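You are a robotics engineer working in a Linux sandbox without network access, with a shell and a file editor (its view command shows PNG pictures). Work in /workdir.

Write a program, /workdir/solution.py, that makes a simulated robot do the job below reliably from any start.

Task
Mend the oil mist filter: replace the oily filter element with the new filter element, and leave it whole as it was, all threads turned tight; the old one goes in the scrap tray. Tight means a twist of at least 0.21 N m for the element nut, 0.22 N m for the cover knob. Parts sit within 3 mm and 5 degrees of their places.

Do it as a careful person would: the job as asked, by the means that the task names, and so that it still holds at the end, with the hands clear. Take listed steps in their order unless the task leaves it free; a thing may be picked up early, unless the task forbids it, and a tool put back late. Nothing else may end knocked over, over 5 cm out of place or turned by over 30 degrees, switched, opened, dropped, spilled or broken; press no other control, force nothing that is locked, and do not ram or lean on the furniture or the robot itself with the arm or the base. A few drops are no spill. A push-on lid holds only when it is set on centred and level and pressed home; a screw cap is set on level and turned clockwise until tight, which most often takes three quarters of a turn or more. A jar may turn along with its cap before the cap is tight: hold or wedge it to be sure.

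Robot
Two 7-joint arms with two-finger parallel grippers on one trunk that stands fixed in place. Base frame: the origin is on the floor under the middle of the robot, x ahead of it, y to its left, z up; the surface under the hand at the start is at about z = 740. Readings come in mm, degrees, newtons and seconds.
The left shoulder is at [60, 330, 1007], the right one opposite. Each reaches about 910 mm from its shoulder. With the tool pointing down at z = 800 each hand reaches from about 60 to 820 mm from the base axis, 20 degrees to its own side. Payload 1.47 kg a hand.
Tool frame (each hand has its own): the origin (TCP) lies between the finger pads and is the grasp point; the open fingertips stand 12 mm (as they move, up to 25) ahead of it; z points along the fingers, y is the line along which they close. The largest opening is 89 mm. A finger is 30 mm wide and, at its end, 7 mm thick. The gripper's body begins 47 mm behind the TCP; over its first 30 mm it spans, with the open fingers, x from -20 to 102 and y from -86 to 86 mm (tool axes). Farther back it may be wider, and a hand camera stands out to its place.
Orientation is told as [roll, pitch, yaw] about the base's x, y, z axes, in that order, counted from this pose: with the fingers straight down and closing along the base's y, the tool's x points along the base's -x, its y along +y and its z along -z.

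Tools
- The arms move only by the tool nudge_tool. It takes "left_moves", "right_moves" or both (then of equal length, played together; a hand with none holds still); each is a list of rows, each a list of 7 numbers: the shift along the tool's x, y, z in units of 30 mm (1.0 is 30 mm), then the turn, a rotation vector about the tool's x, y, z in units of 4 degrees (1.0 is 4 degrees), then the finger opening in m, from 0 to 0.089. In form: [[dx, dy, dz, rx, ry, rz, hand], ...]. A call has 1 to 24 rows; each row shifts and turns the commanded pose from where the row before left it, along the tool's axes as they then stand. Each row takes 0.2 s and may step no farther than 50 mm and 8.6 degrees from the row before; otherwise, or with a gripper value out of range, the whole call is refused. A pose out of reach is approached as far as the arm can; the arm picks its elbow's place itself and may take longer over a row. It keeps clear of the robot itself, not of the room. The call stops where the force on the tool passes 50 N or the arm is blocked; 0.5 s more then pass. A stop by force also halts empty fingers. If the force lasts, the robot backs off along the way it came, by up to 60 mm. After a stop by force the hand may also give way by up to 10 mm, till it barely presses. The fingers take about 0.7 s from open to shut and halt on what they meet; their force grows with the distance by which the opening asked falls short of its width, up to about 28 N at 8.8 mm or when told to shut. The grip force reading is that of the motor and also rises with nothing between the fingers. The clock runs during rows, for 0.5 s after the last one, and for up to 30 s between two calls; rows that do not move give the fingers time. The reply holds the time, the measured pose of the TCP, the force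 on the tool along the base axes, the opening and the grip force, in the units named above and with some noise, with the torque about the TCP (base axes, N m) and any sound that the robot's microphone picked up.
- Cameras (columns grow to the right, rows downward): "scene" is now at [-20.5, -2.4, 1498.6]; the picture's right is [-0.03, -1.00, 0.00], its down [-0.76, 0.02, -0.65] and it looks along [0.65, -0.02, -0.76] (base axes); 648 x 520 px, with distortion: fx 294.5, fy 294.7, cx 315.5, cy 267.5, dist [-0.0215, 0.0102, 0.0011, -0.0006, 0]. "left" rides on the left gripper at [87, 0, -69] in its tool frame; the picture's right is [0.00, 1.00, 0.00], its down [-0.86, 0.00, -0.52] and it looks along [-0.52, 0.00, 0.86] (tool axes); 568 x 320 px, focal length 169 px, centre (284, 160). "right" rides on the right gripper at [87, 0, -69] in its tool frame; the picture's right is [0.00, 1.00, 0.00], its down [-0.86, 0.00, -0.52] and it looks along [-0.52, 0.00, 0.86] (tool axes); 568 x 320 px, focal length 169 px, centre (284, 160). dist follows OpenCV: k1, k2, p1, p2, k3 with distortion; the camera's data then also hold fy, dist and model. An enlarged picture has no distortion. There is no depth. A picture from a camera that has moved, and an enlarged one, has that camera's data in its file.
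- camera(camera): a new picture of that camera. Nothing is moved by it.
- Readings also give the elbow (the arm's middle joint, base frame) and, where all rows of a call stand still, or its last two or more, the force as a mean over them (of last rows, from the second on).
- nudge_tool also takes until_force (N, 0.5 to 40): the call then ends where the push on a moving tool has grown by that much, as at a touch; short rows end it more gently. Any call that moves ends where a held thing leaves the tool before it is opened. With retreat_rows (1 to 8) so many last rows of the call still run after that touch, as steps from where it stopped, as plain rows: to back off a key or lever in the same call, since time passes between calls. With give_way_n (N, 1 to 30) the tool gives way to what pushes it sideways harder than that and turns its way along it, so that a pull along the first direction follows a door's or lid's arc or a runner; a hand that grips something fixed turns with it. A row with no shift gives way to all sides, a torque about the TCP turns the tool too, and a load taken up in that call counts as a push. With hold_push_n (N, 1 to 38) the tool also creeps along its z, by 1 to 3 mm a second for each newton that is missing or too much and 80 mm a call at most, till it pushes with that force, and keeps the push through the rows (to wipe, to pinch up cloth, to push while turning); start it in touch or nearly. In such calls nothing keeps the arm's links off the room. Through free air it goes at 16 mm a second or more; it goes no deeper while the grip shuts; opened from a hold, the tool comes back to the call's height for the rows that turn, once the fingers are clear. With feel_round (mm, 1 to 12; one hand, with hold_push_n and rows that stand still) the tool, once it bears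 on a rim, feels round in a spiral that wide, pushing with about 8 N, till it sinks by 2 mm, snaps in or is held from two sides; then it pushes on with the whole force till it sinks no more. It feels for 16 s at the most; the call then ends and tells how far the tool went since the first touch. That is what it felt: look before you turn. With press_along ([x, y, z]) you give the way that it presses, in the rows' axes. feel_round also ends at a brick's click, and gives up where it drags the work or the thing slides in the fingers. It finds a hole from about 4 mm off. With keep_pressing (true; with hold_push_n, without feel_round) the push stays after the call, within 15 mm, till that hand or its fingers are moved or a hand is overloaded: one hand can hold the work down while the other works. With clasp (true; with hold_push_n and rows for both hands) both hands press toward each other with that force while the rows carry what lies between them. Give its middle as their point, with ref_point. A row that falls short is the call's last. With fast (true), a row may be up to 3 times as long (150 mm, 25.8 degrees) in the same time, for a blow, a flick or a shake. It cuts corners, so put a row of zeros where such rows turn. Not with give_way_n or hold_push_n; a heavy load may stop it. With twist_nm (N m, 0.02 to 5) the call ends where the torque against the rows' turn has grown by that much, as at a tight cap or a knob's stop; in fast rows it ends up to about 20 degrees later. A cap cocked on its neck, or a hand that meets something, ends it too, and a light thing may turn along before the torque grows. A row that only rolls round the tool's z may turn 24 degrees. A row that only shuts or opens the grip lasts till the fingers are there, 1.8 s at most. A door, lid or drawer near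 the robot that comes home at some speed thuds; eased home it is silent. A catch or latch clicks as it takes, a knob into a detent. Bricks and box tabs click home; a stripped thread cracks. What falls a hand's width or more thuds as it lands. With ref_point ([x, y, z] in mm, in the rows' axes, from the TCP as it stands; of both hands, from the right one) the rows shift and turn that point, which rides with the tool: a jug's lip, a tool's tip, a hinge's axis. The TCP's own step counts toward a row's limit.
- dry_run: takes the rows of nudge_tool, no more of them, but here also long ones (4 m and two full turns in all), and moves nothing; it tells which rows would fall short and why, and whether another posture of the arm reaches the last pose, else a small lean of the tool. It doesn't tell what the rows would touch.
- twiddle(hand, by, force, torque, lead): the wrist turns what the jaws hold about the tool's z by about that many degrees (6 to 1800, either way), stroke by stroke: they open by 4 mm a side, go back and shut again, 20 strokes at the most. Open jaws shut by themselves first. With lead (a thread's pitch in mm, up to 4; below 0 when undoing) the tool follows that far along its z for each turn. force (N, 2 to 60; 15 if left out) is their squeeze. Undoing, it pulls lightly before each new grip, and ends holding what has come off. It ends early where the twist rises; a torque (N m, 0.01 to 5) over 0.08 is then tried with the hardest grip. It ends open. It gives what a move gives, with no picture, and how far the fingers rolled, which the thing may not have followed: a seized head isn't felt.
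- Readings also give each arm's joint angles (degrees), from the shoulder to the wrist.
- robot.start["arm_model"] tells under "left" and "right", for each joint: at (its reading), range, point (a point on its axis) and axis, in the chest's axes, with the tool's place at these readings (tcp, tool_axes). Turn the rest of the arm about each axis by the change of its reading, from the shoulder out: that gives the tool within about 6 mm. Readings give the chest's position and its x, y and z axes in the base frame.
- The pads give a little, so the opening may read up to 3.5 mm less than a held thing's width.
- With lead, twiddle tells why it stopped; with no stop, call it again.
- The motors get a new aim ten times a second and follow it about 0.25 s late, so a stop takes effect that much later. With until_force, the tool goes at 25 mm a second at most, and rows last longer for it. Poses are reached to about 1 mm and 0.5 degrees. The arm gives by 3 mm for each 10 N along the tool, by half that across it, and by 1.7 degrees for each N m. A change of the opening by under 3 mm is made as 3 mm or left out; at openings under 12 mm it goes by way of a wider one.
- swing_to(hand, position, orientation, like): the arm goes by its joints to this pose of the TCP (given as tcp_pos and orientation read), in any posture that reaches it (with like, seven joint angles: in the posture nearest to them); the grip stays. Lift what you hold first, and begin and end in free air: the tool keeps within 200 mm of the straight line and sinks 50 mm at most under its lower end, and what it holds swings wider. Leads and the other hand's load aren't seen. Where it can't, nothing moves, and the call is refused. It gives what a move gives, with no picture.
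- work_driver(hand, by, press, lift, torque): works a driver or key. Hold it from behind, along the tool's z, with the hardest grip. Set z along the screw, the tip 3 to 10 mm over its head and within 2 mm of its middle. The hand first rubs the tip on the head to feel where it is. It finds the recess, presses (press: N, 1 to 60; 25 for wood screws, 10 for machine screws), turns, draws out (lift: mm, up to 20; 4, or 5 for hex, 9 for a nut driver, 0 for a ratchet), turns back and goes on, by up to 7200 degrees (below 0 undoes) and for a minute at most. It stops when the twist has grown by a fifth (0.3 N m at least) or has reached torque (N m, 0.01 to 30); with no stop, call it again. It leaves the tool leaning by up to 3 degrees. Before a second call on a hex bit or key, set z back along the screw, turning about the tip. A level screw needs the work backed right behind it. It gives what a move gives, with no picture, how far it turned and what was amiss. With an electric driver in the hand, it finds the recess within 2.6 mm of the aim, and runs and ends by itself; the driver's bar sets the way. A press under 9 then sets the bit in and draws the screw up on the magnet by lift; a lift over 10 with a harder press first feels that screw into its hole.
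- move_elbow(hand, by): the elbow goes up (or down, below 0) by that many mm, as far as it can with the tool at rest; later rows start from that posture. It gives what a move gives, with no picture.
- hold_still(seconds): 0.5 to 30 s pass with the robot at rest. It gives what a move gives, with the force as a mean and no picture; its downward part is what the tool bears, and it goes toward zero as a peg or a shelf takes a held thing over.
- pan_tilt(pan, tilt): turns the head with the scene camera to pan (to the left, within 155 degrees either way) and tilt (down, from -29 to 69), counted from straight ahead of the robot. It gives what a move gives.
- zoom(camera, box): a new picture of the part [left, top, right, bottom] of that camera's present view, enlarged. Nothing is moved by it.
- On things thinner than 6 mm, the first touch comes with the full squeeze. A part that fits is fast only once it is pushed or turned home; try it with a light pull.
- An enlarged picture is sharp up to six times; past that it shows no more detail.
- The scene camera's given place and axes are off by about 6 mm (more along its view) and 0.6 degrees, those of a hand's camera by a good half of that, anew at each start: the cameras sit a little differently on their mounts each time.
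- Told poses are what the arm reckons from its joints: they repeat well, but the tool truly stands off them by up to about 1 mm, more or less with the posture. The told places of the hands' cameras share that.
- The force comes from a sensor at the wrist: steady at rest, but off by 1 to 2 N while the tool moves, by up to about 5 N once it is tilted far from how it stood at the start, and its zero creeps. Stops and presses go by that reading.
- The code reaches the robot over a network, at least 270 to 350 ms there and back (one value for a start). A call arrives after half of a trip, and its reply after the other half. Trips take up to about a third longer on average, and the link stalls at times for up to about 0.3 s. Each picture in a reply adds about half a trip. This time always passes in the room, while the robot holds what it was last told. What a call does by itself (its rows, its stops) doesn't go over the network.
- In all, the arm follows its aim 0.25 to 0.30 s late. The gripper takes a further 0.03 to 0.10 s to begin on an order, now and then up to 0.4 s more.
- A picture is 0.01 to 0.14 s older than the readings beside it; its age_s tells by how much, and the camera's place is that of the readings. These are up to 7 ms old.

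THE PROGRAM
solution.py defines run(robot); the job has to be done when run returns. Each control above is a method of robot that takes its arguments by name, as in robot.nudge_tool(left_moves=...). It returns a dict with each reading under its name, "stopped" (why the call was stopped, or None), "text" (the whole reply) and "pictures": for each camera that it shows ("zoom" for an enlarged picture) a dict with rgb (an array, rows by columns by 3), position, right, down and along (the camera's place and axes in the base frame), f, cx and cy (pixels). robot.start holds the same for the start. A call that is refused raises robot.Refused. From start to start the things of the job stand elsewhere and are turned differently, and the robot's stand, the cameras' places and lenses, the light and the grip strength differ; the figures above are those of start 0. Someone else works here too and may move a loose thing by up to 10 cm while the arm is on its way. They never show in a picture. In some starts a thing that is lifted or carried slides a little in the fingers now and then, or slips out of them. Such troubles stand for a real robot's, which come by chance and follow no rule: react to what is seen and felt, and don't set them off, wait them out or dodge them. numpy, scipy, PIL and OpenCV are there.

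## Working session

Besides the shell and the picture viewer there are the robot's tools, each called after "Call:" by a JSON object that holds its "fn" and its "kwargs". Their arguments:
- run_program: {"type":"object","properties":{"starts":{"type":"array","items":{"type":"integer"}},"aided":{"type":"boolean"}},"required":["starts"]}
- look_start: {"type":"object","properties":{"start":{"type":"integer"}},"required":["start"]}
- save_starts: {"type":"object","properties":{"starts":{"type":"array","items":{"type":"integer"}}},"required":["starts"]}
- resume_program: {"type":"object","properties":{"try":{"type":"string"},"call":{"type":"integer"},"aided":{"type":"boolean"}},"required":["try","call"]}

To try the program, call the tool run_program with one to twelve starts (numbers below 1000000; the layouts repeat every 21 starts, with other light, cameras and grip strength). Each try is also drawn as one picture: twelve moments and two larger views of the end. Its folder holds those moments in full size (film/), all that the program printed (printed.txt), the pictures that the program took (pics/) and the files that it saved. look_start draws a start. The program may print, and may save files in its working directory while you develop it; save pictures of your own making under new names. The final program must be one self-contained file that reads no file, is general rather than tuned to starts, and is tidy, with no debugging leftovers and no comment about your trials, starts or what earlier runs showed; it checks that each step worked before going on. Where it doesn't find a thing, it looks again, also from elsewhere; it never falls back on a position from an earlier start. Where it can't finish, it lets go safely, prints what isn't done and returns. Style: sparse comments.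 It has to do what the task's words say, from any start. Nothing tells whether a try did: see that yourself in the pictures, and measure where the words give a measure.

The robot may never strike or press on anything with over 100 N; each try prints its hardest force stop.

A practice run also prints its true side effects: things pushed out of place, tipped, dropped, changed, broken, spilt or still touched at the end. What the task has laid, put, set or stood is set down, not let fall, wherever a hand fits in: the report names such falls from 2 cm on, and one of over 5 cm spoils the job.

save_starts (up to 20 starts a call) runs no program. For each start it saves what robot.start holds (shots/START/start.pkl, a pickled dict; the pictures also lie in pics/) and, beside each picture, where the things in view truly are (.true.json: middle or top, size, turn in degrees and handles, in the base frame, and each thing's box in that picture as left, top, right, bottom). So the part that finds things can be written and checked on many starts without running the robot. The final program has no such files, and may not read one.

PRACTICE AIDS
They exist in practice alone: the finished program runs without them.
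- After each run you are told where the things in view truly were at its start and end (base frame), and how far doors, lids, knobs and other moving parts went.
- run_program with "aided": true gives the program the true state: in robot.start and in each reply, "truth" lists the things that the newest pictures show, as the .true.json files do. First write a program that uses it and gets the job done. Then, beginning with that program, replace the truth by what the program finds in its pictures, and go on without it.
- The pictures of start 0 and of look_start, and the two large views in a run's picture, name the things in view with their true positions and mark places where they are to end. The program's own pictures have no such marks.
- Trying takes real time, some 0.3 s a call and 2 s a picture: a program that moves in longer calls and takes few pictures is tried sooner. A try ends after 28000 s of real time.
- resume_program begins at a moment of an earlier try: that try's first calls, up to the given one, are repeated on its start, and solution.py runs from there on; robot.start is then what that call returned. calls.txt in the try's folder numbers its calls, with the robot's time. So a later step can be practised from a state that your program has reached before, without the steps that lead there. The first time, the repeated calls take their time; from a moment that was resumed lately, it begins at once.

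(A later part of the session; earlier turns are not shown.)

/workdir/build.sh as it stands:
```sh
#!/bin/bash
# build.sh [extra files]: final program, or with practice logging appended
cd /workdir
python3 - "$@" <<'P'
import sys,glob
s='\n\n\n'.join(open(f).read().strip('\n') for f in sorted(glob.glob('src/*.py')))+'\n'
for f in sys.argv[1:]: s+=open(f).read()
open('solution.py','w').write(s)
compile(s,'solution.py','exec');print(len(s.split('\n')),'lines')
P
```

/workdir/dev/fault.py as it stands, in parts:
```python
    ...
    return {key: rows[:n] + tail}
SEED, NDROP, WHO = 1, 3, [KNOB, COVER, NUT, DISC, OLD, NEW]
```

```bash
cd /workdir && cat src/g_bench.py
```

```text
def map_cells(points):
    cells = np.round((points[..., :2] - BENCH[0, 0, :2]) / 2.5).astype(np.int32)
    return np.clip(cells[..., 0], 0, BENCH.shape[0] - 1), np.clip(cells[..., 1], 0, BENCH.shape[1] - 1)


def clearance(relief, tool, points):
    """How far the tool could sink before one of its points meets the relief."""
    points = tool.at + points @ tool.axes.T
    return (points[:, 2] - relief[map_cells(points)]).min()


def taut(heights):
    """The indices at which a string drawn over the heights touches them."""
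    corners = [0]
    while corners[-1] < len(heights) - 1:
        gains = heights[corners[-1] + 1:] - heights[corners[-1]]
        steps = np.arange(1, len(gains) + 1)
        corners.append(corners[-1] + steps[np.argmax((gains - 1) / steps + steps * 1e-6)])
    return corners


class Bench:
    """What is known of the bench. A part that is in the hand or lost has no pose."""

    def __init__(self, filter_at, board, tray, bare):
        self.filter_at, self.board, self.tray, self.bare = filter_at, board, tray, bare
        self.poses = {part: self.seat(part) for part in (OLD, DISC, NUT, COVER, KNOB)}

    def seat(self, part, rise=0.0):
        return Pose(self.filter_at + (part.seat + rise) * UP, UP)

    def rise(self, part):
        return self.poses[part].centre[2] - self.seat(part).centre[2]

    def on_rod(self, pose):
        return norm((pose.centre - self.filter_at)[:2]) < 7 and abs(pose.axis[2]) > 0.96

    def in_tray(self, pose):
        return self.tray.outside(pose.centre) < -15 and pose.centre[2] < BOARD + 45

    def stack(self):
        return [part for part, pose in self.poses.items() if self.on_rod(pose)]

    def beside(self, part):
        return [other for other, pose in self.poses.items() if other is not part and not self.on_rod(pose)
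                and not self.in_tray(pose) and norm(pose.centre - self.poses[part].centre) < 130]

    def move_filter(self, to):
        for part in self.stack():
            self.poses[part] = Pose(self.poses[part].centre + to - self.filter_at, self.poses[part].axis)
        self.filter_at = to

    def floor(self, points):
        return np.where(self.tray.outside(points) < 0, BOARD + 4, np.where(self.board.outside(points) < 0, BOARD, TABLE))

    def perches(self):
        """Points all over the table, well off the walls, on top of whatever is there."""
        points = self.board.centre + grid(np.arange(-580, 580, 4.0), np.arange(-420, 300, 4.0), [0]) @ self.board.axes.T
        points[:, 2] = self.relief()[map_cells(points)]
        return points

    def stands(self, part, pose):
        return pose.axis[2] > 0.99 and abs(pose.centre[2] - part.half - self.floor(pose.centre)) < 5

    def relief(self, without=None, margin=0):
        """The height of everything on the bench's map, widened by the margin."""
        along, across = np.moveaxis((BENCH - self.filter_at) @ self.board.axes[:, :2], -1, 0)
        left, back = np.moveaxis((BENCH - self.board.centre) @ self.board.axes[:, :2], -1, 0)
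        away, wall = np.hypot(along, across), self.tray.outside(BENCH)
        board, bars = self.board.outside(BENCH) < 3, (np.abs(left - 200) < 19) & (np.abs(back - 70) < 18)
        plate, ports = (np.abs(along) < 56) & (np.abs(across) < 58), (np.abs(along) < 79) & (np.abs(across) < 23)
        leaflet = np.minimum(1.3 * (back - self.board.half[1]) + 5, 265)
        relief = np.full(away.shape, TABLE, np.float32)
        for where, height in ((board, 0), (bars, 10), (np.abs(left) < 235, leaflet), (wall < 0, 4), (np.abs(wall + 1) < 6, 36),
                              (plate, 11), (ports, 54), (away < 48, 59), (away < 7, ROD_TOP)):
            relief = np.maximum(relief, np.where(where, BOARD + height, TABLE))
        for part, pose in self.poses.items():
            if part is not without:
                rims, mask = cylinder(pose, part.girth + 1, part.half), np.zeros(away.shape, np.uint8)
                cv2.fillConvexPoly(mask, cv2.convexHull(np.stack(map_cells(rims)[::-1], -1)), 1)
                relief = np.maximum(relief, mask * rims[:, 2].max())
        return cv2.dilate(relief, cv2.getStructuringElement(cv2.MORPH_ELLIPSE, (2 * int(margin / 2.5) + 1,) * 2))

    def space(self, without=None):
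        """How much bare floor there is around each point of the bench's map."""
        free = self.bare & (self.relief(without) <= self.floor(BENCH) + 1)
        return 2.5 * cv2.distanceTransform(free.astype(np.uint8), cv2.DIST_L2, 5)

    def free_spots(self, room):
        """Points of bare floor with that much room around them, and a cost for each."""
        space = self.space()[::8, ::8]
        spots = BENCH[::8, ::8][space > room]
        spots[:, 2] = self.floor(spots)
        cost = norm(spots - self.filter_at) / 15 + 20 * (spots[:, 2] < BOARD) + np.maximum(45 - space[space > room], 0) / 3
        for centre, wanted in [(self.filter_at, 140)] + [(pose.centre, 100) for pose in self.poses.values()]:
            cost += np.maximum(wanted - norm((spots - centre)[:, :2]), 0)
        return spots, cost

    def mask(self, view, part, wide):
        """Blinds the view to what could be mistaken for the part, and returns it."""
        for other, pose in self.poses.items():
            if other is not part and not self.on_rod(pose):
                view.hide(cylinder(pose, other.girth + 3, other.half + 3))
        leaflet = np.vstack([grid((-230, 230), (20, 230), (0,)), grid((-230, 230), (150,), (260,))])
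        view.hide(self.board.centre + (leaflet + [0, self.board.half[1], 0]) @ self.board.axes.T)
        if part is COVER and wide:
            view.hide(self.tray.corners(6))
            view.hide(cylinder(Pose(self.filter_at + 20 * UP, UP), 75, 20))
            cv2.polylines(view.blind, [cv2.convexHull(view.project(self.board.corners()[1::2]).astype(np.int32))], True, 1, 9)
        return view


def snapped(part, axis):
    """The axis, made exactly vertical if it nearly is."""
    axis = -axis if part.symmetric and axis[2] < 0 else axis
    return np.sign(axis[2]) * UP if abs(axis[2]) > 0.992 else axis


def upright_lean(pitch):
    """For a part held at this pitch: how far from upright it can best come to rest, and the hand's tilt for that."""
    lean, _, tilt = min((abs(lean), abs(wrap(pitch - lean) - 10), wrap(pitch - lean))
                        for lean in (0, -90, 90, 180) if -55 < wrap(pitch - lean) < 80)
    return lean, np.clip(tilt, -45, 66)


def grips_for(part, pitch, ups):
    """Grips at this pitch, each with a cost, that keep the hand over the part's lowest point for each way up."""
    axis, hand = pitched(pitch), hand_points(2 * part.radius)
    span = np.arange(-13, 14) * part.size / 14
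    centres = grid(span, [0.0], span + 20)
    fits = centres[:, 2] - part.depth(axis[2]) > -42
    for up in ups:
        fits &= (hand @ up).min() - centres @ up + part.depth(axis @ up) > 1.5
    centres = centres[fits]
    _, low, high = part.shape.walls[0]
    line = centres[:, None] + np.arange(low + 0.5, high)[:, None] * axis
    inside = np.minimum(15 - np.abs(line[..., 0]), 18 - np.abs(line[..., 2] + 18 - tips(2 * part.radius)))
    contact = np.clip(inside / 3, 0, 1).sum(1)
    cost = 2 * np.maximum(14 - contact, 0) + norm(centres - [0, 0, 10]) / 4
    return [(cost[k], Pose(centres[k], axis)) for k in np.flatnonzero(contact > 2)]


def grasps(arm, part, pose, working):
    """Ways to take the part as cost, tool and grip: the working grip, or any that help to set it upright."""
    found = []
    for axis in (pose.axis, -pose.axis) if part.symmetric and not working else (pose.axis,):
        frame = turn(UP, bearing_of(axis) if abs(axis[2]) < 1 else arm.bearing(pose.centre))
        frame = frame @ turn([0, 1, 0], angle_between(axis, UP))
        pitches = np.arange(-180, 180, 15) if not working else np.arange(part.tilt, 51, 10) if part.tilt else [0]
        for spin, pitch in grid(np.arange(0, 360, 15), pitches):
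            axes = frame @ facing(spin, pitch)
            strain = arm.strain(Tool(pose.centre, axes))
            if axes[2, 2] > -0.42 or abs(axes[2, 1]) > 0.6 or strain == np.inf:
                continue
            lean, tilt = upright_lean(pitch)
            strain += 2 * lean + 30 * abs(axes[2, 1]) + (abs(tilt - 15) + abs(angle_between(axes[:, 0], UP) - 75)) / 5
            grips = [(0, working_grip(part, pitch))] if working else grips_for(part, pitch, (axes[2], pitched(tilt)))
            found += [(strain + cost, holding(pose.centre, axes, grip), grip) for cost, grip in grips]
    return sorted(found, key=lambda grasp: grasp[0])




def drags(arm, part, pose, bench):
    """Ways to press the shut fingers on the part and draw it along a free lane, as start and end; the best first."""
    relief, space, hand = bench.relief(without=part), bench.space(part), hand_points(0)
    depth, lead, found = part.depth(pose.axis[2]), 9 * (part is DISC), []
    top = pose.centre + (part.half if abs(pose.axis[2]) > 0.8 else depth) * UP
    for way, spin, tilt in grid(np.arange(0, 360, 20), np.arange(-150, 151, 30), (-20, 0, 20, 40)):
        ahead, axes = heading(way), facing(arm.bearing(top) + spin, tilt)
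        lane = top + grid(np.arange(15, 75, 5), (-0.4 * part.girth, 0.4 * part.girth)) @ [ahead, heading(way + 90)]
        heights = hand @ axes[2]
        at = top + lead * ahead - axes @ hand[heights < heights.min() + 1].mean(0)
        path = [Tool(at + along * ahead, axes) for along in (0, 20, 40, 60)]
        cost = arm.strain(path[0]) + arm.strain(path[-1]) + abs(tilt) / 5 - min(space[map_cells(lane[-1])], 50)
        cost += max(norm((lane[-1] - arm.shoulder)[:2]) - 550, 0) / 2
        if cost < np.inf and relief[map_cells(lane)].max() < pose.centre[2] - depth + 5:
            found += [(cost, path[0], path[-1])] if all(clearance(relief, tool, hand) > 3 for tool in path) else []
    return [option[1:] for option in sorted(found, key=lambda option: option[0])]
```

```bash
cd /workdir && cat src/h_job.py
```

```text
class Mover:
    """Moves one arm at a time over the bench, and picks up and puts down parts."""

    def __init__(self, robot):
        self.left, self.right = Arm(robot, 'left'), Arm(robot, 'right')
        self.arm, self.bench = None, None
        self.turned, self.blocked = defaultdict(float), []

    def use(self, arm):
        if arm is not self.arm:
            (self.right if arm is self.left else self.left).retire()
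            self.arm = arm
            arm.swing(arm.home)
            arm.white = board_colour(arm.look())

    def hover(self, tool):
        """The pose straight over this one that just clears everything near it."""
        return raised(tool, max(self.arm.headroom() - clearance(self.bench.relief(margin=25), tool, self.arm.points()), 0))

    def route(self, goal):
        """Waypoints from the hand's pose to over the goal, at heights that clear everything between."""
        arm, stops, route = self.arm, [self.arm.aim, goal], []
        relief, points = self.bench.relief(margin=15), arm.points()
        if norm((goal.at - arm.aim.at)[:2]) > 30:
            relief = np.maximum(relief, BOARD + 85)
        if abs(arm.spin(goal) - arm.spin(arm.aim)) > 160:
            middle = between(*stops, 0.5).at
            stops.insert(1, Tool(middle, facing(arm.bearing(middle))))
        for a, b in zip(stops, stops[1:]):
            path = [between(a, b, share) for share in np.linspace(0, 1, 33)]
            needs = [tool.at[2] + max(arm.headroom() - 4 - clearance(relief, tool, points), 0) for tool in path]
            heights = np.array([max(needs[max(k - 4, 0):k + 5]) for k in range(0, 33, 4)])
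            route += [raised(path[4 * k], heights[k] - path[4 * k].at[2]) for k in taut(heights)]
        return route

    def travel(self, goal):
        """Goes to the goal; near the board it feels its way, as things there may have been moved."""
        arm, route = self.arm, self.route(goal)
        lowest = goal.at[2] + (arm.points() @ goal.axes[2]).min()
        spare = np.clip(BOARD + 100 - lowest, 0, route[-1].at[2] - goal.at[2])
        arm.move(*route, raised(goal, spare), step=30 if arm.held else 45)
        if spare > 1 and arm.feel(goal.at[2], step=5):
            raise Trouble('something is in the way')

    def unwind(self):
        """Gives the arm its usual posture again if its joints have wound up."""
        if self.arm.wound:
            self.travel(self.arm.home)
            self.arm.swing(self.arm.home)

    def vantage(self, point, side=0.0, back=50.0, height=200.0):
        """A pose from which the hand's camera sees the point."""
        arm = self.arm
        out = heading(arm.bearing(point))
        at = point - back * out + side * np.cross(UP, out) + height * UP
        away = norm((at - arm.shoulder)[:2])
        at += (np.clip(away, 300, 720) - away) * heading(arm.bearing(at))
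        return self.hover(Tool(at, facing(arm.bearing(at), 25)))

    def easy_bearing(self, at, tilt, wish, weight):
        """The bearing at which the arm works well at this point and tilt, given a cost for each degree off the wish."""
        return min(self.arm.bearing(at) + np.arange(-60, 61, 3), key=lambda bearing: (
            self.arm.strain(Tool(at, facing(bearing, tilt))) + weight * abs(wrap(bearing - wish))))

    def choose_grasp(self, part, pose, working):
        """The best grasp that is clear of other things, in reach and unlike those that were blocked, or None."""
        arm, relief, refused = self.arm, self.bench.relief(without=part), []
        options = grasps(arm, part, pose, working)
        for gap in (part.gap, part.gap - 8):
            points = hand_points(gap, 2 * part.radius)
            for _, tool, grip in options:
                if len(refused) > 12 or clearance(relief, tool, points) < 0 or alike(tool, refused + self.blocked):
                    continue
                if arm.reaches([*self.route(tool), tool]):
                    return Grasp(tool, grip, gap)
                refused.append(tool)
        return None

    def reach_round(self, grasp):
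        """Brings the open fingers down round a part."""
        arm, z = self.arm, grasp.tool.at[2]
        arm.gap = min(grasp.gap, 89)
        self.travel(self.hover(grasp.tool))
        if arm.feel(z) and arm.tool.at[2] > z + 3.5:
            raise Trouble('the fingers met something on the way to it')
        arm.settle(raised(grasp.tool, max(arm.aim.at[2] - z, 0)), 0.7)

    def lift(self):
        arm = self.arm
        top = self.hover(arm.aim).at[2]
        if arm.feel(arm.aim.at[2] + 8, step=2, force=8) or arm.feel(max(top, arm.aim.at[2] + 1), step=5, force=8):
            raise Trouble('it is stuck')

    def pick(self, part, grasp):
        """Picks the part up. The grasp counts as blocked until that has worked."""
        self.blocked.append(grasp.tool)
        self.reach_round(grasp)
        self.arm.shut_on(part, grasp.grip)
        self.turned[part] -= facing_of(grasp.tool)
        del self.bench.poses[part]
        self.lift()
        self.blocked.pop()
        self.unwind()

    def drag(self, part, pose):
        """Draws a part that is hemmed in or far off into the open, and tells whether there was a way to."""
        arm = self.arm
        for start, end in drags(arm, part, pose, self.bench)[:12]:
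            if arm.reaches([*self.route(start), start, end]):
                arm.gap = 0
                self.travel(self.hover(start))
                if not arm.feel(start.at[2] - 8, step=3) or arm.tool.at[2] > start.at[2] + 10:
                    raise Trouble('the fingers did not come down on it')
                goal = raised(end, arm.aim.at[2] - start.at[2])
                arm.play(arm.rest_rows(3) + arm.rows([goal], 4), hold_push_n=4, press_along=(-UP @ start.axes).tolist())
                self.bench.poses[part] = Pose(pose.centre + end.at - start.at, pose.axis)
                arm.aim = arm.tool
                arm.move(self.hover(arm.aim), step=25)
                arm.fingers(89)
                return True
        return False

    def resting(self, spot, bearing):
        """The tool that stands the held part on the spot, or lays it there if it cannot stand."""
        arm = self.arm
        axes = facing(bearing, upright_lean(pitch_of(arm.grip))[1])
        tool = holding(spot, axes, arm.grip)
        return raised(tool, spot[2] - tool.at[2] - (arm.points() @ axes[2]).min())

    def choose_place(self, spots, costs):
        arm, relief = self.arm, self.bench.relief(margin=5)
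        points = np.vstack([arm.points(), hand_points(min(arm.held.gap, 89))])
        options = [(costs[k], spots[k], arm.bearing(spots[k]) + spin) for k in np.argsort(costs)[:120]
                   for spin in (0, 30, -30, 60, -60, 90, -90)]
        options = [(cost + arm.strain(tool), spot, bearing, tool) for cost, spot, bearing in options
                   for tool in [self.resting(spot, bearing)]]
        clear = (option for option in sorted(options, key=lambda option: option[0])
                 if option[0] < np.inf and clearance(relief, option[3], points) > -1)
        for _, (_, spot, bearing, tool) in zip(range(12), clear):
            if arm.reaches([*self.route(tool), tool]):
                return spot, bearing
        raise Trouble('there is no place to put it')

    def put_down(self, spots, costs):
        """Sets the held part down on one of the spots, and tells whether the floor was where it should be."""
        arm, part = self.arm, self.arm.held
        spot, bearing = self.choose_place(spots, costs)
        self.travel(self.hover(self.resting(spot, bearing)))
        arm.measure_grip()
        tool = self.resting(spot, bearing)
        self.travel(self.hover(tool))
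        touched = arm.feel(tool.at[2] + 8, step=5) or arm.feel(tool.at[2] - 20, step=2.5)
        if not touched or arm.tool.at[2] > tool.at[2] + 16:
            self.bench.bare &= norm((BENCH - spot)[..., :2]) > 50
            self.lift()
            return False
        centre, axis = carried(tool, arm.grip)
        self.bench.poses[part] = Pose(np.array([*centre[:2], spot[2] + part.depth(axis[2])]), snapped(part, axis))
        self.turned[part] += bearing
        arm.release(part.gap)
        arm.move(self.hover(arm.aim), step=25)
        return True

    def park(self):
        for _ in range(3):
            part = self.arm.held
            standing = upright_lean(pitch_of(self.arm.grip))[0] != 90
            spots, costs = self.bench.free_spots(12 + (part.girth if standing else part.size + 10))
            if self.put_down(spots, costs + np.maximum(norm((spots - self.left.shoulder)[:, :2]) - 600, 0) / 3):
                return
        raise Trouble('it could not be set down')

    def let_go(self):
        """Lowers what the hand holds onto whatever is under it, opens the hand and takes it up."""
        arm = self.arm
        try:
            if arm.held:
                arm.feel(TABLE)
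        except Slipped:
            pass
        arm.release(max(arm.opening + 16, 60))
        arm.play(arm.rows([raised(arm.aim, max(980 - arm.aim.at[2], 0))], 25))


class Finder(Mover):
    """Keeps the knowledge of the bench up to date by looking."""

    def survey(self):
        """Finds the filter, board, tray and new element, and calibrates the left camera on the knob."""
        self.use(self.left)
        arm, places = self.left, grid(np.arange(350, 900, 3.0), np.arange(-300, 600, 3.0), [BOARD])
        filter_at = board = tray = None
        for x, y in ((520, 132), (440, 250), (540, -20), (580, 330)):
            at = np.array([x, y, 1070])
            arm.move(Tool(at, facing(arm.bearing(at), 35)), rest=1)
            view = arm.look_wide()
            if filter_at is None:
                scores = match([view], FILTER_SHAPE, places, np.tile(UP, (len(places), 1)), 2)
                filter_at = places[scores.argmax()] if scores.max() > 0.12 else None
            if filter_at is not None:
                board, tray = board or find_board(view, filter_at), tray or find_tray(view)
            if board and tray:
                break
        else:
            raise Trouble('the filter, its board or the scrap tray is not to be seen')
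        bench = self.bench = Bench(filter_at, board, tray, find_bare(view))
        for pose in resting_poses(bench.mask(view, NEW, True), NEW, bench.perches(), 1):
            bench.poses[NEW] = Pose(pose.centre, snapped(NEW, pose.axis))
        self.travel(self.vantage(filter_at + [0, 180, 0], back=170, height=300))
        bench.bare |= find_bare(arm.look())
        self.calibrate_camera()

    def calibrate_camera(self):
        arm, bench = self.left, self.bench
        for _ in range(3):
            knob, bearing = bench.seat(KNOB).centre, arm.bearing(bench.filter_at)
            self.travel(self.vantage(knob, back=90, height=130))
            views = [arm.look(knob - 28 * UP, 130)]
            arm.move(Tool(knob + 57 * UP, facing(bearing)))
            for angle in (0, 120, -240):
                arm.play(arm.roll_rows(angle) + arm.rest_rows(1))
                views.append(arm.look(knob, 80))
            filter_at, mount, score = calibrate(views, bench.filter_at)
            if score > 0.1:
                arm.mount = mount
                bench.move_filter(filter_at)
                arm.play(arm.roll_rows(120))
                return
        raise Trouble('the cover knob cannot be made out')

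    def locate_filter(self):
        """Looks straight down on the filter, which is loose and may have shifted, and returns that view."""
        arm, bench = self.arm, self.bench
        stack = sorted(bench.stack(), key=lambda part: -part.seat)
        shape = HOUSING_SHAPE if KNOB in stack else HOUSING_SHAPE + ROD_SHAPE
        for part in stack[:1]:
            shape += part.shape.raised(bench.poses[part].centre[2] - bench.filter_at[2])
        tilt = pitch_of(arm.grip) if arm.held else stack[0].tilt if stack else 0
        for reach, enough in ((10, 0.33), (120, 0.14), (10, 0.22)):
            bearing = self.easy_bearing(bench.filter_at + 115 * UP, tilt, facing_of(arm.aim), 0.025)
            over, out = self.hover(Tool(bench.filter_at, facing(bearing, tilt))), heading(bearing)
            back = max(over.axes @ CAMERA.at @ out - 10, 70 if arm.held else 0)
            self.travel(Tool(over.at - back * out, over.axes))
            view = arm.look(bench.filter_at + 90 * UP, 100 + 2 * reach)
            if arm.held:
                view.hide(part_points(arm.held, carried(arm.tool, arm.grip)))
            near = best_upright([view], shape, bench.filter_at, reach, 1 + reach / 60)[0]
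            pose = fit_pose([view], shape, Pose(near, UP), (2, 2, 0.01), 0.01)
            if score_of([view], HOUSING_SHAPE, pose) > enough:
                bench.move_filter(pose.centre)
                if reach == 10:
                    return view
        raise Trouble('the housing cannot be made out')

    def locate_tray(self):
        arm, bench = self.arm, self.bench
        for side, back in ((0, 140), (100, 220), (-100, 220), (0, 20)):
            self.travel(self.vantage(bench.tray.centre, side, back, 230))
            tray = find_tray(arm.look())
            if tray:
                bench.tray = tray
                return
        raise Trouble('the scrap tray is not to be seen')

    def confirm(self, part, pose):
        """Looks whether the part is still at or close to this pose, and returns its pose if so."""
        arm, bench = self.arm, self.bench
        if bench.on_rod(pose):
            view, pose = self.locate_filter(), bench.poses[part]
            return pose if score_of([view], part.shape, pose) > 0.22 else None
        grasp = bench.stands(part, pose) and self.choose_grasp(part, pose, True)
        if grasp:
            arm.gap = min(grasp.gap, 89)
            self.travel(self.hover(grasp.tool))
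            view = arm.look(pose.centre, 60 + 2 * part.size)
            near = best_upright([view], part.shape, pose.centre, 14, 1.0)[0]
            seen = Pose(fit_pose([view], part.shape, Pose(near, UP), (2, 2, 0.01), 0.01).centre, UP)
            if score_of([view], part.shape, seen) > part.sure + 0.02:
                return seen
        self.travel(self.vantage(pose.centre))
        score, pose = self.examine(part, pose.centre)
        return pose if score > 0.65 * part.sure else None

    def examine(self, part, near):
        """Looks from here and from two more places for the part in any pose near the point. Returns score and pose."""
        arm, bench, size = self.arm, self.bench, 110 + part.size
        views = [bench.mask(arm.look(near, size), part, False)]
        pose = any_pose(views, part, near, bench)
        if score_of(views, part.shape, pose, True) < 0.4 * part.sure:
            return 0, pose
        for side in (-70, 70):
            self.travel(self.vantage(pose.centre, side, height=max(970 - pose.centre[2], 130)))
            views.append(bench.mask(arm.look(pose.centre, size), part, False))
        centre, axis = pose = any_pose(views, part, pose.centre, bench)
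        score, axis = score_of(views, part.shape, pose, True), snapped(part, axis)
        if bench.stands(part, Pose(centre, np.abs(axis))):
            centre[2] = bench.floor(centre) + part.half
        return score, Pose(centre, axis)

    def search(self, part):
        """Looks all over the bench till the part is seen for sure, or else makes do with the best fair match."""
        arm, bench, best, least = self.arm, self.bench, None, 0.75 * part.sure
        arm.gap = 89
        for shift in ((0, 0), (0, 250), (0, -250), (-170, 0), (130, 0), (-170, -300), (-170, 300)):
            tool = self.vantage(bench.filter_at + [*shift, 0], back=90, height=290)
            self.travel(tool)
            view = bench.mask(arm.look_wide(), part, True)
            nears = [pose.centre for pose in resting_poses(view, part, bench.perches(), 3)]
            if not any(shift):
                nears.insert(min(len(nears), 1), bench.seat(part).centre)
            for near in nears:
                self.travel(tool)
                score, pose = self.examine(part, near)
                if score > part.sure:
                    return pose
                if score > least:
                    least, best = score, pose
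        if not best:
            raise Stuck(f'the {part.name} is not to be found')
        return best

    def find(self, part):
        self.unwind()
        self.use(self.left)
        pose = self.bench.poses.get(part)
        pose = pose and self.confirm(part, pose)
        if not pose:
            self.bench.poses.pop(part, None)
            pose = self.search(part)
        self.bench.poses[part] = pose
        return pose


class Job(Finder):
    """The steps of the job. Each acts once on where its part is seen, and tells whether nothing was left to do."""

    def __init__(self, robot):
        super().__init__(robot)
        self.seated, self.tight, self.cleared = set(), set(), set()

    def achieve(self, step, part):
        self.blocked.clear()
        self.cleared.clear()
        for _ in range(14):
            try:
                if step(part, self.find(part)):
                    return
            except Stuck:
                raise
            except (Trouble, self.arm.robot.Refused) as trouble:
                print(f'{part.name}: {trouble}')
                self.let_go()
        raise Trouble('it keeps going wrong')

    def remove(self, part, pose):
        bench = self.bench
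        if bench.on_rod(pose):
            self.take_off(part, pose)
            self.park()
        elif bench.stands(part, pose) and not bench.in_tray(pose) and self.choose_grasp(part, pose, True):
            return True
        else:
            self.stand_up(part, pose)
        return False

    def scrap(self, part, pose):
        bench = self.bench
        if not bench.on_rod(pose):
            self.locate_tray()
            if bench.in_tray(pose):
                return True
        if self.take(part, pose):
            self.locate_tray()
            offsets = grid((0, -15, 15), (0, -8, 8), [4 - bench.tray.half[2]])
            if not self.put_down(bench.tray.centre + offsets @ bench.tray.axes.T, norm(offsets[:, :2])):
                self.park()
        return False

    def fit(self, part, pose):
        if not self.bench.on_rod(pose):
            self.seated.discard(part)
            if self.take(part, pose) and not self.put_on_rod(part):
                self.lift()
                self.park()
        elif part not in self.seated:
            self.remove(part, pose)
        elif part.thread and part not in self.tight:
            self.tighten(part)
        else:
            return True
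        return False

    def take(self, part, pose):
        """Takes the part in its working grip and returns True, or else works towards making that possible."""
        grasp = pose.axis[2] == 1 and self.choose_grasp(part, pose, True)
        if grasp:
            self.pick(part, grasp)
        else:
            self.stand_up(part, pose)
        return bool(grasp)

    def move_out(self, part, pose):
        """Moves a part to a free spot, turned by up to a quarter towards upright, and tells whether it could be grasped."""
        grasp = self.choose_grasp(part, pose, False)
        if grasp:
            self.pick(part, grasp)
            self.park()
        return bool(grasp)

    def stand_up(self, part, pose):
        """Moves out a part that lies badly. Failing that it clears its neighbours, drags it, or uses the right arm."""
        if self.move_out(part, pose):
            return
        for other in self.bench.beside(part):
            if other not in self.cleared:
                self.cleared.add(other)
                if self.move_out(other, self.find(other)):
                    return
        if not self.drag(part, pose):
            self.use(self.right)
            self.travel(self.vantage(pose.centre))
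            score, seen = self.examine(part, pose.centre)
            pose = seen if score > 0.65 * part.sure else pose
            if not (self.move_out(part, pose) or self.drag(part, pose)):
                raise Stuck(f'there is no way to get at the {part.name}')

    def screwing_grasp(self, part, centre):
        grip = working_grip(part)
        return Grasp(holding(centre, facing(self.arm.bearing(centre)), grip), grip, part.gap)

    def comes_free(self):
        """Pulls lightly on the held part. If it holds, the hand goes back down."""
        arm, start = self.arm, self.arm.aim
        before = arm.tool.at[2]
        arm.move(raised(start, 4), rest=3)
        if arm.tool.at[2] > before + 2.2:
            return True
        arm.move(start)
        return False

    def wind_back(self, part, wrist):
        """Opens the fingers, rolls the wrist to this angle and grips again. Returns the torque's zero."""
        arm = self.arm
        arm.held, arm.gap = None, 2 * part.radius + 10
        arm.play(arm.rest_rows(1) + arm.roll_rows(arm.wrist - wrist))
        zero = arm.twist
        arm.shut_on(part, working_grip(part))
        return zero

    def take_off(self, part, pose):
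        arm, bench = self.arm, self.bench
        self.seated.discard(part)
        self.tight.discard(part)
        if not part.thread or pose.axis[2] < 1:
            grasp = self.choose_grasp(part, pose, pose.axis[2] == 1) or self.choose_grasp(part, pose, False)
            if not grasp:
                raise Trouble('there is no way to grasp it')
            return self.pick(part, grasp)
        self.reach_round(self.screwing_grasp(part, pose.centre))
        for _ in range(14):
            self.wind_back(part, -150)
            arm.play(arm.roll_rows(-STROKE) + [[0, 0, -LEAD, 0, 0, 0, 0]] + arm.rest_rows(1))
            bench.poses[part] = bench.seat(part, min(bench.rise(part) + LEAD, part.thread))
            if bench.rise(part) > part.thread - 1.5 and self.comes_free():
                del bench.poses[part]
                return self.lift()
        bench.poses[part] = bench.seat(part)
        raise Trouble('it does not come off its thread')

    def put_on_rod(self, part):
        """Lowers the held part onto the rod and starts its thread, if it has one. Tells whether that worked."""
        arm, bench = self.arm, self.bench
        self.locate_filter()
        seat, pitch = bench.seat(part, part.thread).centre, pitch_of(arm.grip)
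        if part.thread:
            bearing = arm.bearing(seat) + 140
        else:
            bearing = self.easy_bearing(seat + part.hold * UP, pitch, -self.turned[part], 0.05 if part is NEW else 0.3)
        self.travel(self.hover(holding(seat, facing(bearing, pitch), arm.grip)))
        arm.measure_grip()
        goal = holding(seat, facing(bearing, pitch_of(arm.grip)), arm.grip)
        if abs(pitch_of(arm.grip) - pitch) > 12 or clearance(bench.relief(), goal, hand_points(2 * part.radius)) < -2:
            return False
        if not self.insert(goal, 6 if part.thread else 15) or part.thread and not self.catch_thread():
            return False
        bench.poses[part] = bench.seat(part, max(part.thread - 0.8, 0))
        self.seated.add(part)
        arm.release(part.gap)
        arm.move(self.hover(arm.aim), step=25)
        return True

    def insert(self, goal, lead):
        """Lowers the tool to the goal, aiming afresh `lead` over it. Where it catches on an edge, it tries all round."""
        arm, height, hemmed = self.arm, self.hover(goal).at[2] - goal.at[2], 0
        zero = arm.force
        for offset in [np.zeros(3), *1.2 * heading(np.arange(0, 720, 144)), *2.4 * heading(np.arange(0, 1080, 135))]:
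            tool = Tool(goal.at + offset, goal.axes)
            arm.move(raised(tool, height), rest=2)
            if norm((arm.force - zero)[:2]) > 3.5:
                hemmed += 1
                if hemmed == 3:
                    break
                continue
            arm.settle(raised(tool, height))
            if height <= lead or not arm.feel(goal.at[2] + lead):
                arm.settle(raised(tool, min(lead, height)))
                arm.feel(goal.at[2] - 10, step=2)
            height = arm.tool.at[2] - goal.at[2]
            if height < 2.2:
                return True
            height += 3
            arm.move(raised(arm.aim, 3))
        arm.move(raised(goal, height))
        return False

    def catch_thread(self):
        """Turns the held part about its own axis under a light push, and tells whether its thread took."""
        arm = self.arm
        start = raised(arm.aim, -1.5)
        centre = carried(start, arm.grip).centre
        arm.move(start, *(holding(centre - PITCH * angle / 360 * UP, turn(UP, -angle) @ start.axes, arm.grip)
                          for angle in range(8, 281, 8)))
        arm.move(raised(arm.aim, 1.5), rest=2)
        return not self.comes_free()

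    def tighten(self, part):
        """Screws the part down. One that jams high on its thread, or never gets tight, has to be fitted anew."""
        arm, bench = self.arm, self.bench
        self.reach_round(self.screwing_grasp(part, bench.seat(part).centre))
        for _ in range(14):
            self.wind_back(part, 150)
            stopped = arm.play(arm.roll_rows(STROKE, 12.5), twist_nm=0.15)
            bench.poses[part] = bench.seat(part, max(bench.rise(part) - LEAD, 0))
            if stopped and self.nip_up(part) > TIGHT:
                if bench.rise(part) < 2.5:
                    self.tight.add(part)
                    bench.poses[part] = bench.seat(part)
                break
        if part not in self.tight:
            self.seated.discard(part)
        arm.release(part.gap)
        arm.move(self.hover(arm.aim), step=25)

    def nip_up(self, part):
        """Turns the part in small steps till it is well tight, and returns the highest twist felt at rest."""
        arm, peak = self.arm, 0.0
        zero = self.wind_back(part, arm.wrist + 90 if arm.wrist < -60 else arm.wrist + 15)
        for step in range(24):
            arm.play(arm.roll_rows(3) + arm.rest_rows(2))
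            peak = max(peak, arm.twist - zero)
            if peak > 1.25 * TIGHT or step > 4 and peak < 0.08:
                break
        return peak


def run(robot):
    job = Job(robot)
    steps = [(f'take off the {part.name}', job.remove, part) for part in (KNOB, COVER, NUT, DISC)]
    steps += [(f'put the {OLD.name} in the scrap tray', job.scrap, OLD)]
    steps += [(f'fit the {part.name}', job.fit, part) for part in (NEW, DISC, NUT, COVER, KNOB)]
    try:
        job.survey()
        while steps:
            job.achieve(*steps[0][1:])
            steps.pop(0)
        print('The filter is mended.')
    except (Trouble, robot.Refused) as trouble:
        print(f'Stopped: {trouble}. Not done: ' + '; '.join(step[0] for step in steps) + '.')
        job.let_go()
    job.arm.retire()
```

```bash
cd /workdir && cat dev/wrap.py && cat dev/lg.sh && sed -i 's/^SEED, NDROP, WHO = 1, 3/SEED, NDROP, WHO = 7, 2/' dev/fault.py && ./build.sh dev/wrap.py dev/fault.py && cp -r src /tmp/src_020 && ls; df -h . | tail -1
```

```text
# ---------------- practice-only logging ----------------
import pickle, builtins, time, traceback, functools
np.set_printoptions(precision=2, suppress=True, linewidth=250)
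_LF = open('log.txt', 'w'); _LOG = []; _TR = {}; _S = dict(depth=0, t=0, job=None, stack=[])
_NAME = {'oily element': 'oily filter element', 'new element': 'new filter element'}
def _log(*a): builtins.print(f"{_S['t']:6.1f}", ' ' * _S['depth'], *a, file=_LF, flush=True)
def print(*a): builtins.print(f"{_S['t']:.0f}", *a); _log('PRINT', *a)
def _fmt(x):
    if isinstance(x, Part): return x.name
    if isinstance(x, Tool): return f"T{x.at.round(1)} b{bearing_of(x.axes[:, 1]) + 90:.0f} t{np.degrees(np.arcsin(x.axes[2, 0])):.0f}"
    if isinstance(x, Pose): return f"P{x.centre.round(1)} a{x.axis.round(2)}"
    if isinstance(x, Grasp): return f"G({_fmt(x.tool)} {x.grip.centre.round(1)} p{pitch_of(x.grip):.0f} gap{x.gap})"
    if isinstance(x, np.ndarray): return str(x.round(2)) if x.size < 8 else '[..]'
    if isinstance(x, (tuple, list)): return '(' + ' '.join(map(_fmt, x[:4])) + ')'
    if isinstance(x, float): return f'{x:.2f}'
    if isinstance(x, (View, Shape, Arm)) or callable(x): return '.'
    return str(x)
def _truth(part):
    o = _TR.get(_NAME.get(part.name, part.name))
    return f" TRUE {o['centre']} yaw{o['yaw']} tilt{o['tilt']} @{o['t']}" if o else ''
def _trace(owner, name, enter=True):
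    fn = getattr(owner, name) if isinstance(owner, type) else owner[name]
    @functools.wraps(fn)
    def g(*a, **k):
        txt = name + ' ' + ' '.join(_fmt(x) for x in a if not isinstance(x, (Mover, Arm)))
        if enter: _log('>', txt)
        _S['depth'] += 1; _S['stack'].append(name)
        try: r = fn(*a, **k)
        finally: _S['depth'] -= 1; _S['stack'].pop()
        part = [x for x in a if isinstance(x, Part)]
        extra = ''
        if name == 'measure_grip': extra = f" grip{a[0].grip.centre} p{pitch_of(a[0].grip):.1f} world {_fmt(carried(a[0].tool, a[0].grip))}"; part = [a[0].held]
        if name == 'locate_filter': extra = f" {a[0].bench.filter_at} TRUE {_TR.get('mist filter housing', {}).get('centre')}"
        if name in ('settle', 'feel'): extra = f" at {a[0].tool.at.round(1)} f{_S['f']}"
        if r is not None or extra or not enter: _log('<' if enter else '=', name if enter else txt, '->', _fmt(r) + extra + (_truth(part[0]) if part else ''))
        return r
    setattr(owner, name, g) if isinstance(owner, type) else owner.__setitem__(name, g)
for _n in 'survey calibrate_camera locate_filter locate_tray confirm examine search find achieve take_off put_on_rod insert catch_thread tighten nip_up stand_up pick park put_down let_go drag reach_round lift unwind'.split(): _trace(Job, _n)
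for _n in 'choose_grasp choose_place comes_free'.split(): _trace(Job, _n, False)
for _n in 'settle feel measure_grip'.split(): _trace(Arm, _n, False)
for _n in 'calibrate any_pose resting_poses'.split(): _trace(globals(), _n, False)
_score = score_of
def score_of(views, shape, pose, *a):
    r = _score(views, shape, pose, *a)
    if _S['stack'][-1] != 'any_pose': _log(f'score {r:.2f}', _fmt(pose))
    return r
class _Robot:
    def __init__(s, r): s.r, s.start, s.Refused, s.n = r, r.start, r.Refused, 0
    def __getattr__(s, name):
        def call(**k):
            if name == 'nudge_tool' and 'fault' in globals(): k = fault(k) or k
            r = getattr(s.r, name)(**k); s.n += 1; _S['t'] = r.get('clock', _S['t'])
            if r.get('pictures'):
                for o in r.get('truth') or []: _TR[o['name']] = dict(o, t=_S['t'])
            h = 'right' if 'right_moves' in k or k.get('hand') == 'right' else 'left'
            if name == 'dry_run':
                if 'short' in r['text']: _log('  dry', r['text'][:150])
            elif 'clock' in r:
                _S['f'] = np.array(r.get(h + '_mean force', r[h + '_wrist_force'])).round(1)
                ex = [l[:110] for l in r['text'].split('\n') if not l.startswith(('left', 'right', 'chest', 'head', 'clock'))]
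                _log(f" #{s.n} n{len(k.get(h + '_moves', []))}", r[h + '_tcp_pos'], r[h + '_orientation'], 'f', _S['f'], 'tq', r[h + '_torque'][2], 'op', r[h + '_opening'], 'q', np.round(r[h + '_joint angles'][2:]).astype(int).tolist(), *ex)
            return r
        return call
_view = Arm.view
def _v(self, picture):
    v = _view(self, picture)
    _LOG.append(dict(tag='/'.join(_S['stack'][1:]), t=_S['t'], pic=dict(picture, position=v.told_at, rgb=cv2.imencode('.png', np.clip(picture['rgb'], 0, 255).astype(np.uint8))[1]),
                     p=self.tool.at, R=self.tool.axes, open=self.opening, mount=self.mount, white=self.white, held=self.held and self.held.name, grip=self.grip and tuple(self.grip), truth=list(_TR.values())))
    _log(f'  pic {len(_LOG) - 1}')
    return v
Arm.view = _v
_init = Job.__init__
def _i(self, robot): _init(self, robot); _S['job'] = self
Job.__init__ = _i
_run = run
def run(robot):
    try: _run(_Robot(robot))
    except Exception: _log(traceback.format_exc()); builtins.print(traceback.format_exc()[-600:])
    finally: pickle.dump(_LOG, open('log.pkl', 'wb'))
#!/bin/bash
# lg.sh run from to [v]: log lines in a time window; v keeps the call lines
awk -v a=$2 -v b=$3 '$1>=a && $1<=b' /workdir/runs/$1/log.txt | { [ "$4" = v ] && cat || grep -v -E ' #[0-9]+ n| pic [0-9]'; } | sed -E 's/ +/ /g; s/\[ /[/g; s/ \]/]/g; s/ a\[-?0\. -?0\. 1\.\]//g; s/stopped in row ([0-9]+) \(left hand\): the/STOP\1/; s/force on the tool changed.*/uf/; s/-> None//' | cut -c1-${W:-170}
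1670 lines
build.sh
dev
mont.py
pics
runs
shots
solution.py
src
start0
tab.py
/dev/vda        252G  4.9G   77G   6% /
```

Call:
{"fn": "run_program", "kwargs": {"starts": [0,2,4,6,8,10,12,14], "aided": true}}

```text
start 0: the program ran to its end; ended at 1055 s after 514 calls; force stops 0; side effects: none; picture: runs/020_start0/film.png
truly, at the start (base frame, mm): new filter element middle [687.0, -18.0, 780.0], turned 30.0 degrees; pressure disc middle [590.0, 180.0, 866.0], turned -90.0 degrees; filter cover middle [590.0, 180.0, 850.0], turned -90.0 degrees; element nut middle [590.0, 180.0, 878.0], turned -90.0 degrees; cover knob middle [590.0, 180.0, 908.0], turned -90.0 degrees; oily filter element middle [590.0, 180.0, 832.0], turned -90.0 degrees; scrap top [535.0, -90.0, 754.0], turned -90.0 degrees; scrap tray middle [535.0, -90.0, 767.0], turned -90.0 degrees
truly, at the end (base frame, mm): new filter element middle [589.0, 180.0, 832.0], turned 43.0 degrees; pressure disc middle [590.0, 180.0, 866.0], turned -91.0 degrees; filter cover middle [590.0, 180.0, 850.0], turned -90.0 degrees; element nut middle [590.0, 180.0, 878.0], turned -70.0 degrees; cover knob middle [590.0, 180.0, 908.0], turned -67.0 degrees; oily filter element middle [535.0, -88.0, 784.0], turned -155.0 degrees; scrap top [535.0, -90.0, 754.0], turned -90.0 degrees
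plan {'oily element': 'put_down', 'cover knob': 'put_on_rod'}
370 FAULT
375 oily element: it slipped out of the fingers
779 FAULT
782 cover knob: it slipped out of the fingers
1050 The filter is mended.

start 2: the program ran to its end; ended at 1006 s after 473 calls; force stops 0; side effects: none; picture: runs/020_start2/film.png
truly, at the start (base frame, mm): new filter element middle [765.0, -29.0, 780.0], turned 76.0 degrees; pressure disc middle [640.0, 130.0, 866.0], turned -90.0 degrees; filter cover middle [640.0, 130.0, 850.0], turned -90.0 degrees; element nut middle [640.0, 130.0, 878.0], turned -90.0 degrees; cover knob middle [640.0, 130.0, 908.0], turned -90.0 degrees; oily filter element middle [640.0, 130.0, 832.0], turned -90.0 degrees; scrap top [585.0, -140.0, 754.0], turned -90.0 degrees
truly, at the end (base frame, mm): new filter element middle [639.0, 131.0, 832.0], turned 56.0 degrees; pressure disc middle [639.0, 131.0, 866.0], turned -90.0 degrees; filter cover middle [639.0, 131.0, 850.0], turned -88.0 degrees; element nut middle [639.0, 131.0, 878.0], turned -20.0 degrees; cover knob middle [639.0, 131.0, 908.0], turned 102.0 degrees; oily filter element middle [586.0, -139.0, 784.0], turned -51.0 degrees; scrap top [585.0, -139.0, 754.0], turned -90.0 degrees
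plan {'element nut': 'put_on_rod', 'cover knob': 'put_on_rod'}
529 FAULT
534 element nut: it slipped out of the fingers
810 FAULT
814 cover knob: it slipped out of the fingers
1000 The filter is mended.

start 4: the program ran to its end; ended at 1154 s after 550 calls; force stops 0; side effects: none; picture: runs/020_start4/film.png
truly, at the start (base frame, mm): new filter element middle [808.0, -9.0, 780.0], turned 155.0 degrees; pressure disc middle [690.0, 130.0, 866.0], turned -90.0 degrees; filter cover middle [690.0, 130.0, 850.0], turned -90.0 degrees; element nut middle [690.0, 130.0, 878.0], turned -90.0 degrees; cover knob middle [690.0, 130.0, 908.0], turned -90.0 degrees; oily filter element middle [690.0, 130.0, 832.0], turned -90.0 degrees; scrap top [635.0, -140.0, 754.0], turned -90.0 degrees; scrap tray middle [635.0, -140.0, 767.0], turned -90.0 degrees
truly, at the end (base frame, mm): new filter element middle [690.0, 130.0, 832.0], turned 142.0 degrees; pressure disc middle [690.0, 130.0, 866.0], turned -90.0 degrees; filter cover middle [689.0, 130.0, 850.0], turned -90.0 degrees; element nut middle [690.0, 130.0, 878.0], turned 43.0 degrees; cover knob middle [690.0, 130.0, 908.0], turned 72.0 degrees; oily filter element middle [637.0, -139.0, 784.0], turned -141.0 degrees; scrap top [635.0, -140.0, 754.0], turned -90.0 degrees
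plan {'element nut': 'put_on_rod', 'cover knob': 'put_down'}
130 FAULT
135 cover knob: it slipped out of the fingers
648 FAULT
651 element nut: it slipped out of the fingers
1149 The filter is mended.

start 6: the program ran to its end; ended at 1259 s after 540 calls; force stops 0; side effects: mf cover on the floor; picture: runs/020_start6/film.png
truly, at the start (base frame, mm): new filter element middle [679.0, 34.0, 780.0], turned -26.0 degrees; pressure disc middle [590.0, 180.0, 866.0], turned -90.0 degrees; filter cover middle [590.0, 180.0, 850.0], turned -90.0 degrees; element nut middle [590.0, 180.0, 878.0], turned -90.0 degrees; cover knob middle [590.0, 180.0, 908.0], turned -90.0 degrees; oily filter element middle [590.0, 180.0, 832.0], turned -90.0 degrees; scrap top [535.0, -90.0, 754.0], turned -90.0 degrees; scrap tray middle [535.0, -90.0, 767.0], turned -90.0 degrees
truly, at the end (base frame, mm): new filter element middle [590.0, 181.0, 832.0], turned -32.0 degrees; pressure disc middle [590.0, 181.0, 866.0], turned -91.0 degrees; element nut middle [590.0, 180.0, 878.0], turned 21.0 degrees; cover knob middle [579.0, 320.0, 760.0], turned 12.0 degrees; oily filter element middle [537.0, -89.0, 784.0], turned -130.0 degrees; scrap top [535.0, -90.0, 754.0], turned -90.0 degrees
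plan {'new element': 'put_on_rod', 'filter cover': 'put_on_rod'}
405 FAULT
409 new element: it slipped out of the fingers
719 FAULT
724 filter cover: it slipped out of the fingers
1243 Stopped: there is no way to get at the filter cover. Not done: fit the filter cover; fit the cover knob.

start 8: the program ran to its end; ended at 1386 s after 689 calls; force stops 0; side effects: none; picture: runs/020_start8/film.png
truly, at the start (base frame, mm): new filter element middle [815.0, -27.0, 780.0], turned 41.0 degrees; pressure disc middle [690.0, 180.0, 866.0], turned -90.0 degrees; filter cover middle [690.0, 180.0, 850.0], turned -90.0 degrees; element nut middle [690.0, 180.0, 878.0], turned -90.0 degrees; cover knob middle [690.0, 180.0, 908.0], turned -90.0 degrees; oily filter element middle [690.0, 180.0, 832.0], turned -90.0 degrees; scrap top [646.0, 16.0, 754.0], turned 25.0 degrees; mist filter housing middle [690.0, 180.0, 828.0], turned -90.0 degrees
truly, at the end (base frame, mm): new filter element middle [689.0, 181.0, 832.0], turned 67.0 degrees; pressure disc middle [689.0, 182.0, 866.0], turned -95.0 degrees; filter cover middle [689.0, 181.0, 850.0], turned -91.0 degrees; element nut middle [689.0, 181.0, 878.0], turned -168.0 degrees; cover knob middle [689.0, 181.0, 908.0], turned -163.0 degrees; oily filter element middle [645.0, 18.0, 784.0], turned -104.0 degrees; scrap top [646.0, 17.0, 754.0], turned 25.0 degrees
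plan {'pressure disc': 'put_on_rod', 'cover knob': 'put_down'}
131 FAULT
135 cover knob: it slipped out of the fingers
593 FAULT
596 pressure disc: it slipped out of the fingers
633 pressure disc: it slipped out of the fingers
1381 The filter is mended.

start 10: the program ran to its end; ended at 1286 s after 632 calls; force stops 0; side effects: none; picture: runs/020_start10/film.png
truly, at the start (base frame, mm): new filter element middle [691.0, -56.0, 780.0], turned -114.0 degrees; pressure disc middle [690.0, 80.0, 866.0], turned -90.0 degrees; filter cover middle [690.0, 80.0, 850.0], turned -90.0 degrees; element nut middle [690.0, 80.0, 878.0], turned -90.0 degrees; cover knob middle [690.0, 80.0, 908.0], turned -90.0 degrees; oily filter element middle [690.0, 80.0, 832.0], turned -90.0 degrees; scrap top [635.0, -190.0, 754.0], turned -90.0 degrees
truly, at the end (base frame, mm): new filter element middle [690.0, 81.0, 832.0], turned 152.0 degrees; pressure disc middle [690.0, 81.0, 866.0], turned -89.0 degrees; filter cover middle [689.0, 81.0, 850.0], turned -90.0 degrees; element nut middle [690.0, 81.0, 878.0], turned 108.0 degrees; cover knob middle [690.0, 81.0, 908.0], turned 105.0 degrees; oily filter element middle [636.0, -189.0, 784.0], turned -140.0 degrees; scrap top [635.0, -189.0, 754.0], turned -90.0 degrees
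plan {'element nut': 'put_on_rod', 'new element': 'put_on_rod'}
422 FAULT
427 new element: it slipped out of the fingers
626 FAULT
631 element nut: it slipped out of the fingers
1279 The filter is mended.

start 12: the program ran to its end; ended at 1221 s after 566 calls; force stops 0; side effects: none; picture: runs/020_start12/film.png
truly, at the start (base frame, mm): new filter element middle [776.0, -28.0, 780.0], turned 13.0 degrees; pressure disc middle [640.0, 130.0, 866.0], turned -90.0 degrees; filter cover middle [640.0, 130.0, 850.0], turned -90.0 degrees; element nut middle [640.0, 130.0, 878.0], turned -90.0 degrees; cover knob middle [640.0, 130.0, 908.0], turned -90.0 degrees; oily filter element middle [640.0, 130.0, 832.0], turned -90.0 degrees; scrap top [585.0, -140.0, 754.0], turned -90.0 degrees
truly, at the end (base frame, mm): new filter element middle [639.0, 130.0, 832.0], turned 117.0 degrees; pressure disc middle [640.0, 130.0, 866.0], turned -90.0 degrees; filter cover middle [640.0, 130.0, 850.0], turned -90.0 degrees; element nut middle [640.0, 131.0, 878.0], turned -136.0 degrees; cover knob middle [640.0, 131.0, 908.0], turned 33.0 degrees; oily filter element middle [586.0, -139.0, 784.0], turned -52.0 degrees; scrap top [585.0, -140.0, 754.0], turned -90.0 degrees
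plan {'new element': 'put_on_rod', 'cover knob': 'put_on_rod'}
450 FAULT
456 new element: it slipped out of the fingers
490 new element: the fingers met something on the way to it
918 FAULT
922 cover knob: it slipped out of the fingers
1216 The filter is mended.

start 14: the program ran to its end; ended at 973 s after 467 calls; force stops 0; side effects: none; picture: runs/020_start14/film.png
truly, at the start (base frame, mm): new filter element middle [662.0, 0.0, 780.0], turned 12.0 degrees; pressure disc middle [640.0, 130.0, 866.0], turned -90.0 degrees; filter cover middle [640.0, 130.0, 850.0], turned -90.0 degrees; element nut middle [640.0, 130.0, 878.0], turned -90.0 degrees; cover knob middle [640.0, 130.0, 908.0], turned -90.0 degrees; oily filter element middle [640.0, 130.0, 832.0], turned -90.0 degrees; scrap top [585.0, -140.0, 754.0], turned -90.0 degrees; scrap tray middle [585.0, -140.0, 767.0], turned -90.0 degrees
truly, at the end (base frame, mm): new filter element middle [639.0, 130.0, 832.0], turned 2.0 degrees; pressure disc middle [640.0, 131.0, 866.0], turned 113.0 degrees; filter cover middle [639.0, 130.0, 850.0], turned -90.0 degrees; element nut middle [640.0, 130.0, 878.0], turned -6.0 degrees; cover knob middle [640.0, 130.0, 908.0], turned 109.0 degrees; oily filter element middle [586.0, -139.0, 784.0], turned -52.0 degrees; scrap top [585.0, -140.0, 754.0], turned -90.0 degrees
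plan {'new element': 'put_on_rod', 'pressure disc': 'put_down'}
331 FAULT
335 pressure disc: it slipped out of the fingers
423 FAULT
427 new element: it slipped out of the fingers
967 The filter is mended.
```

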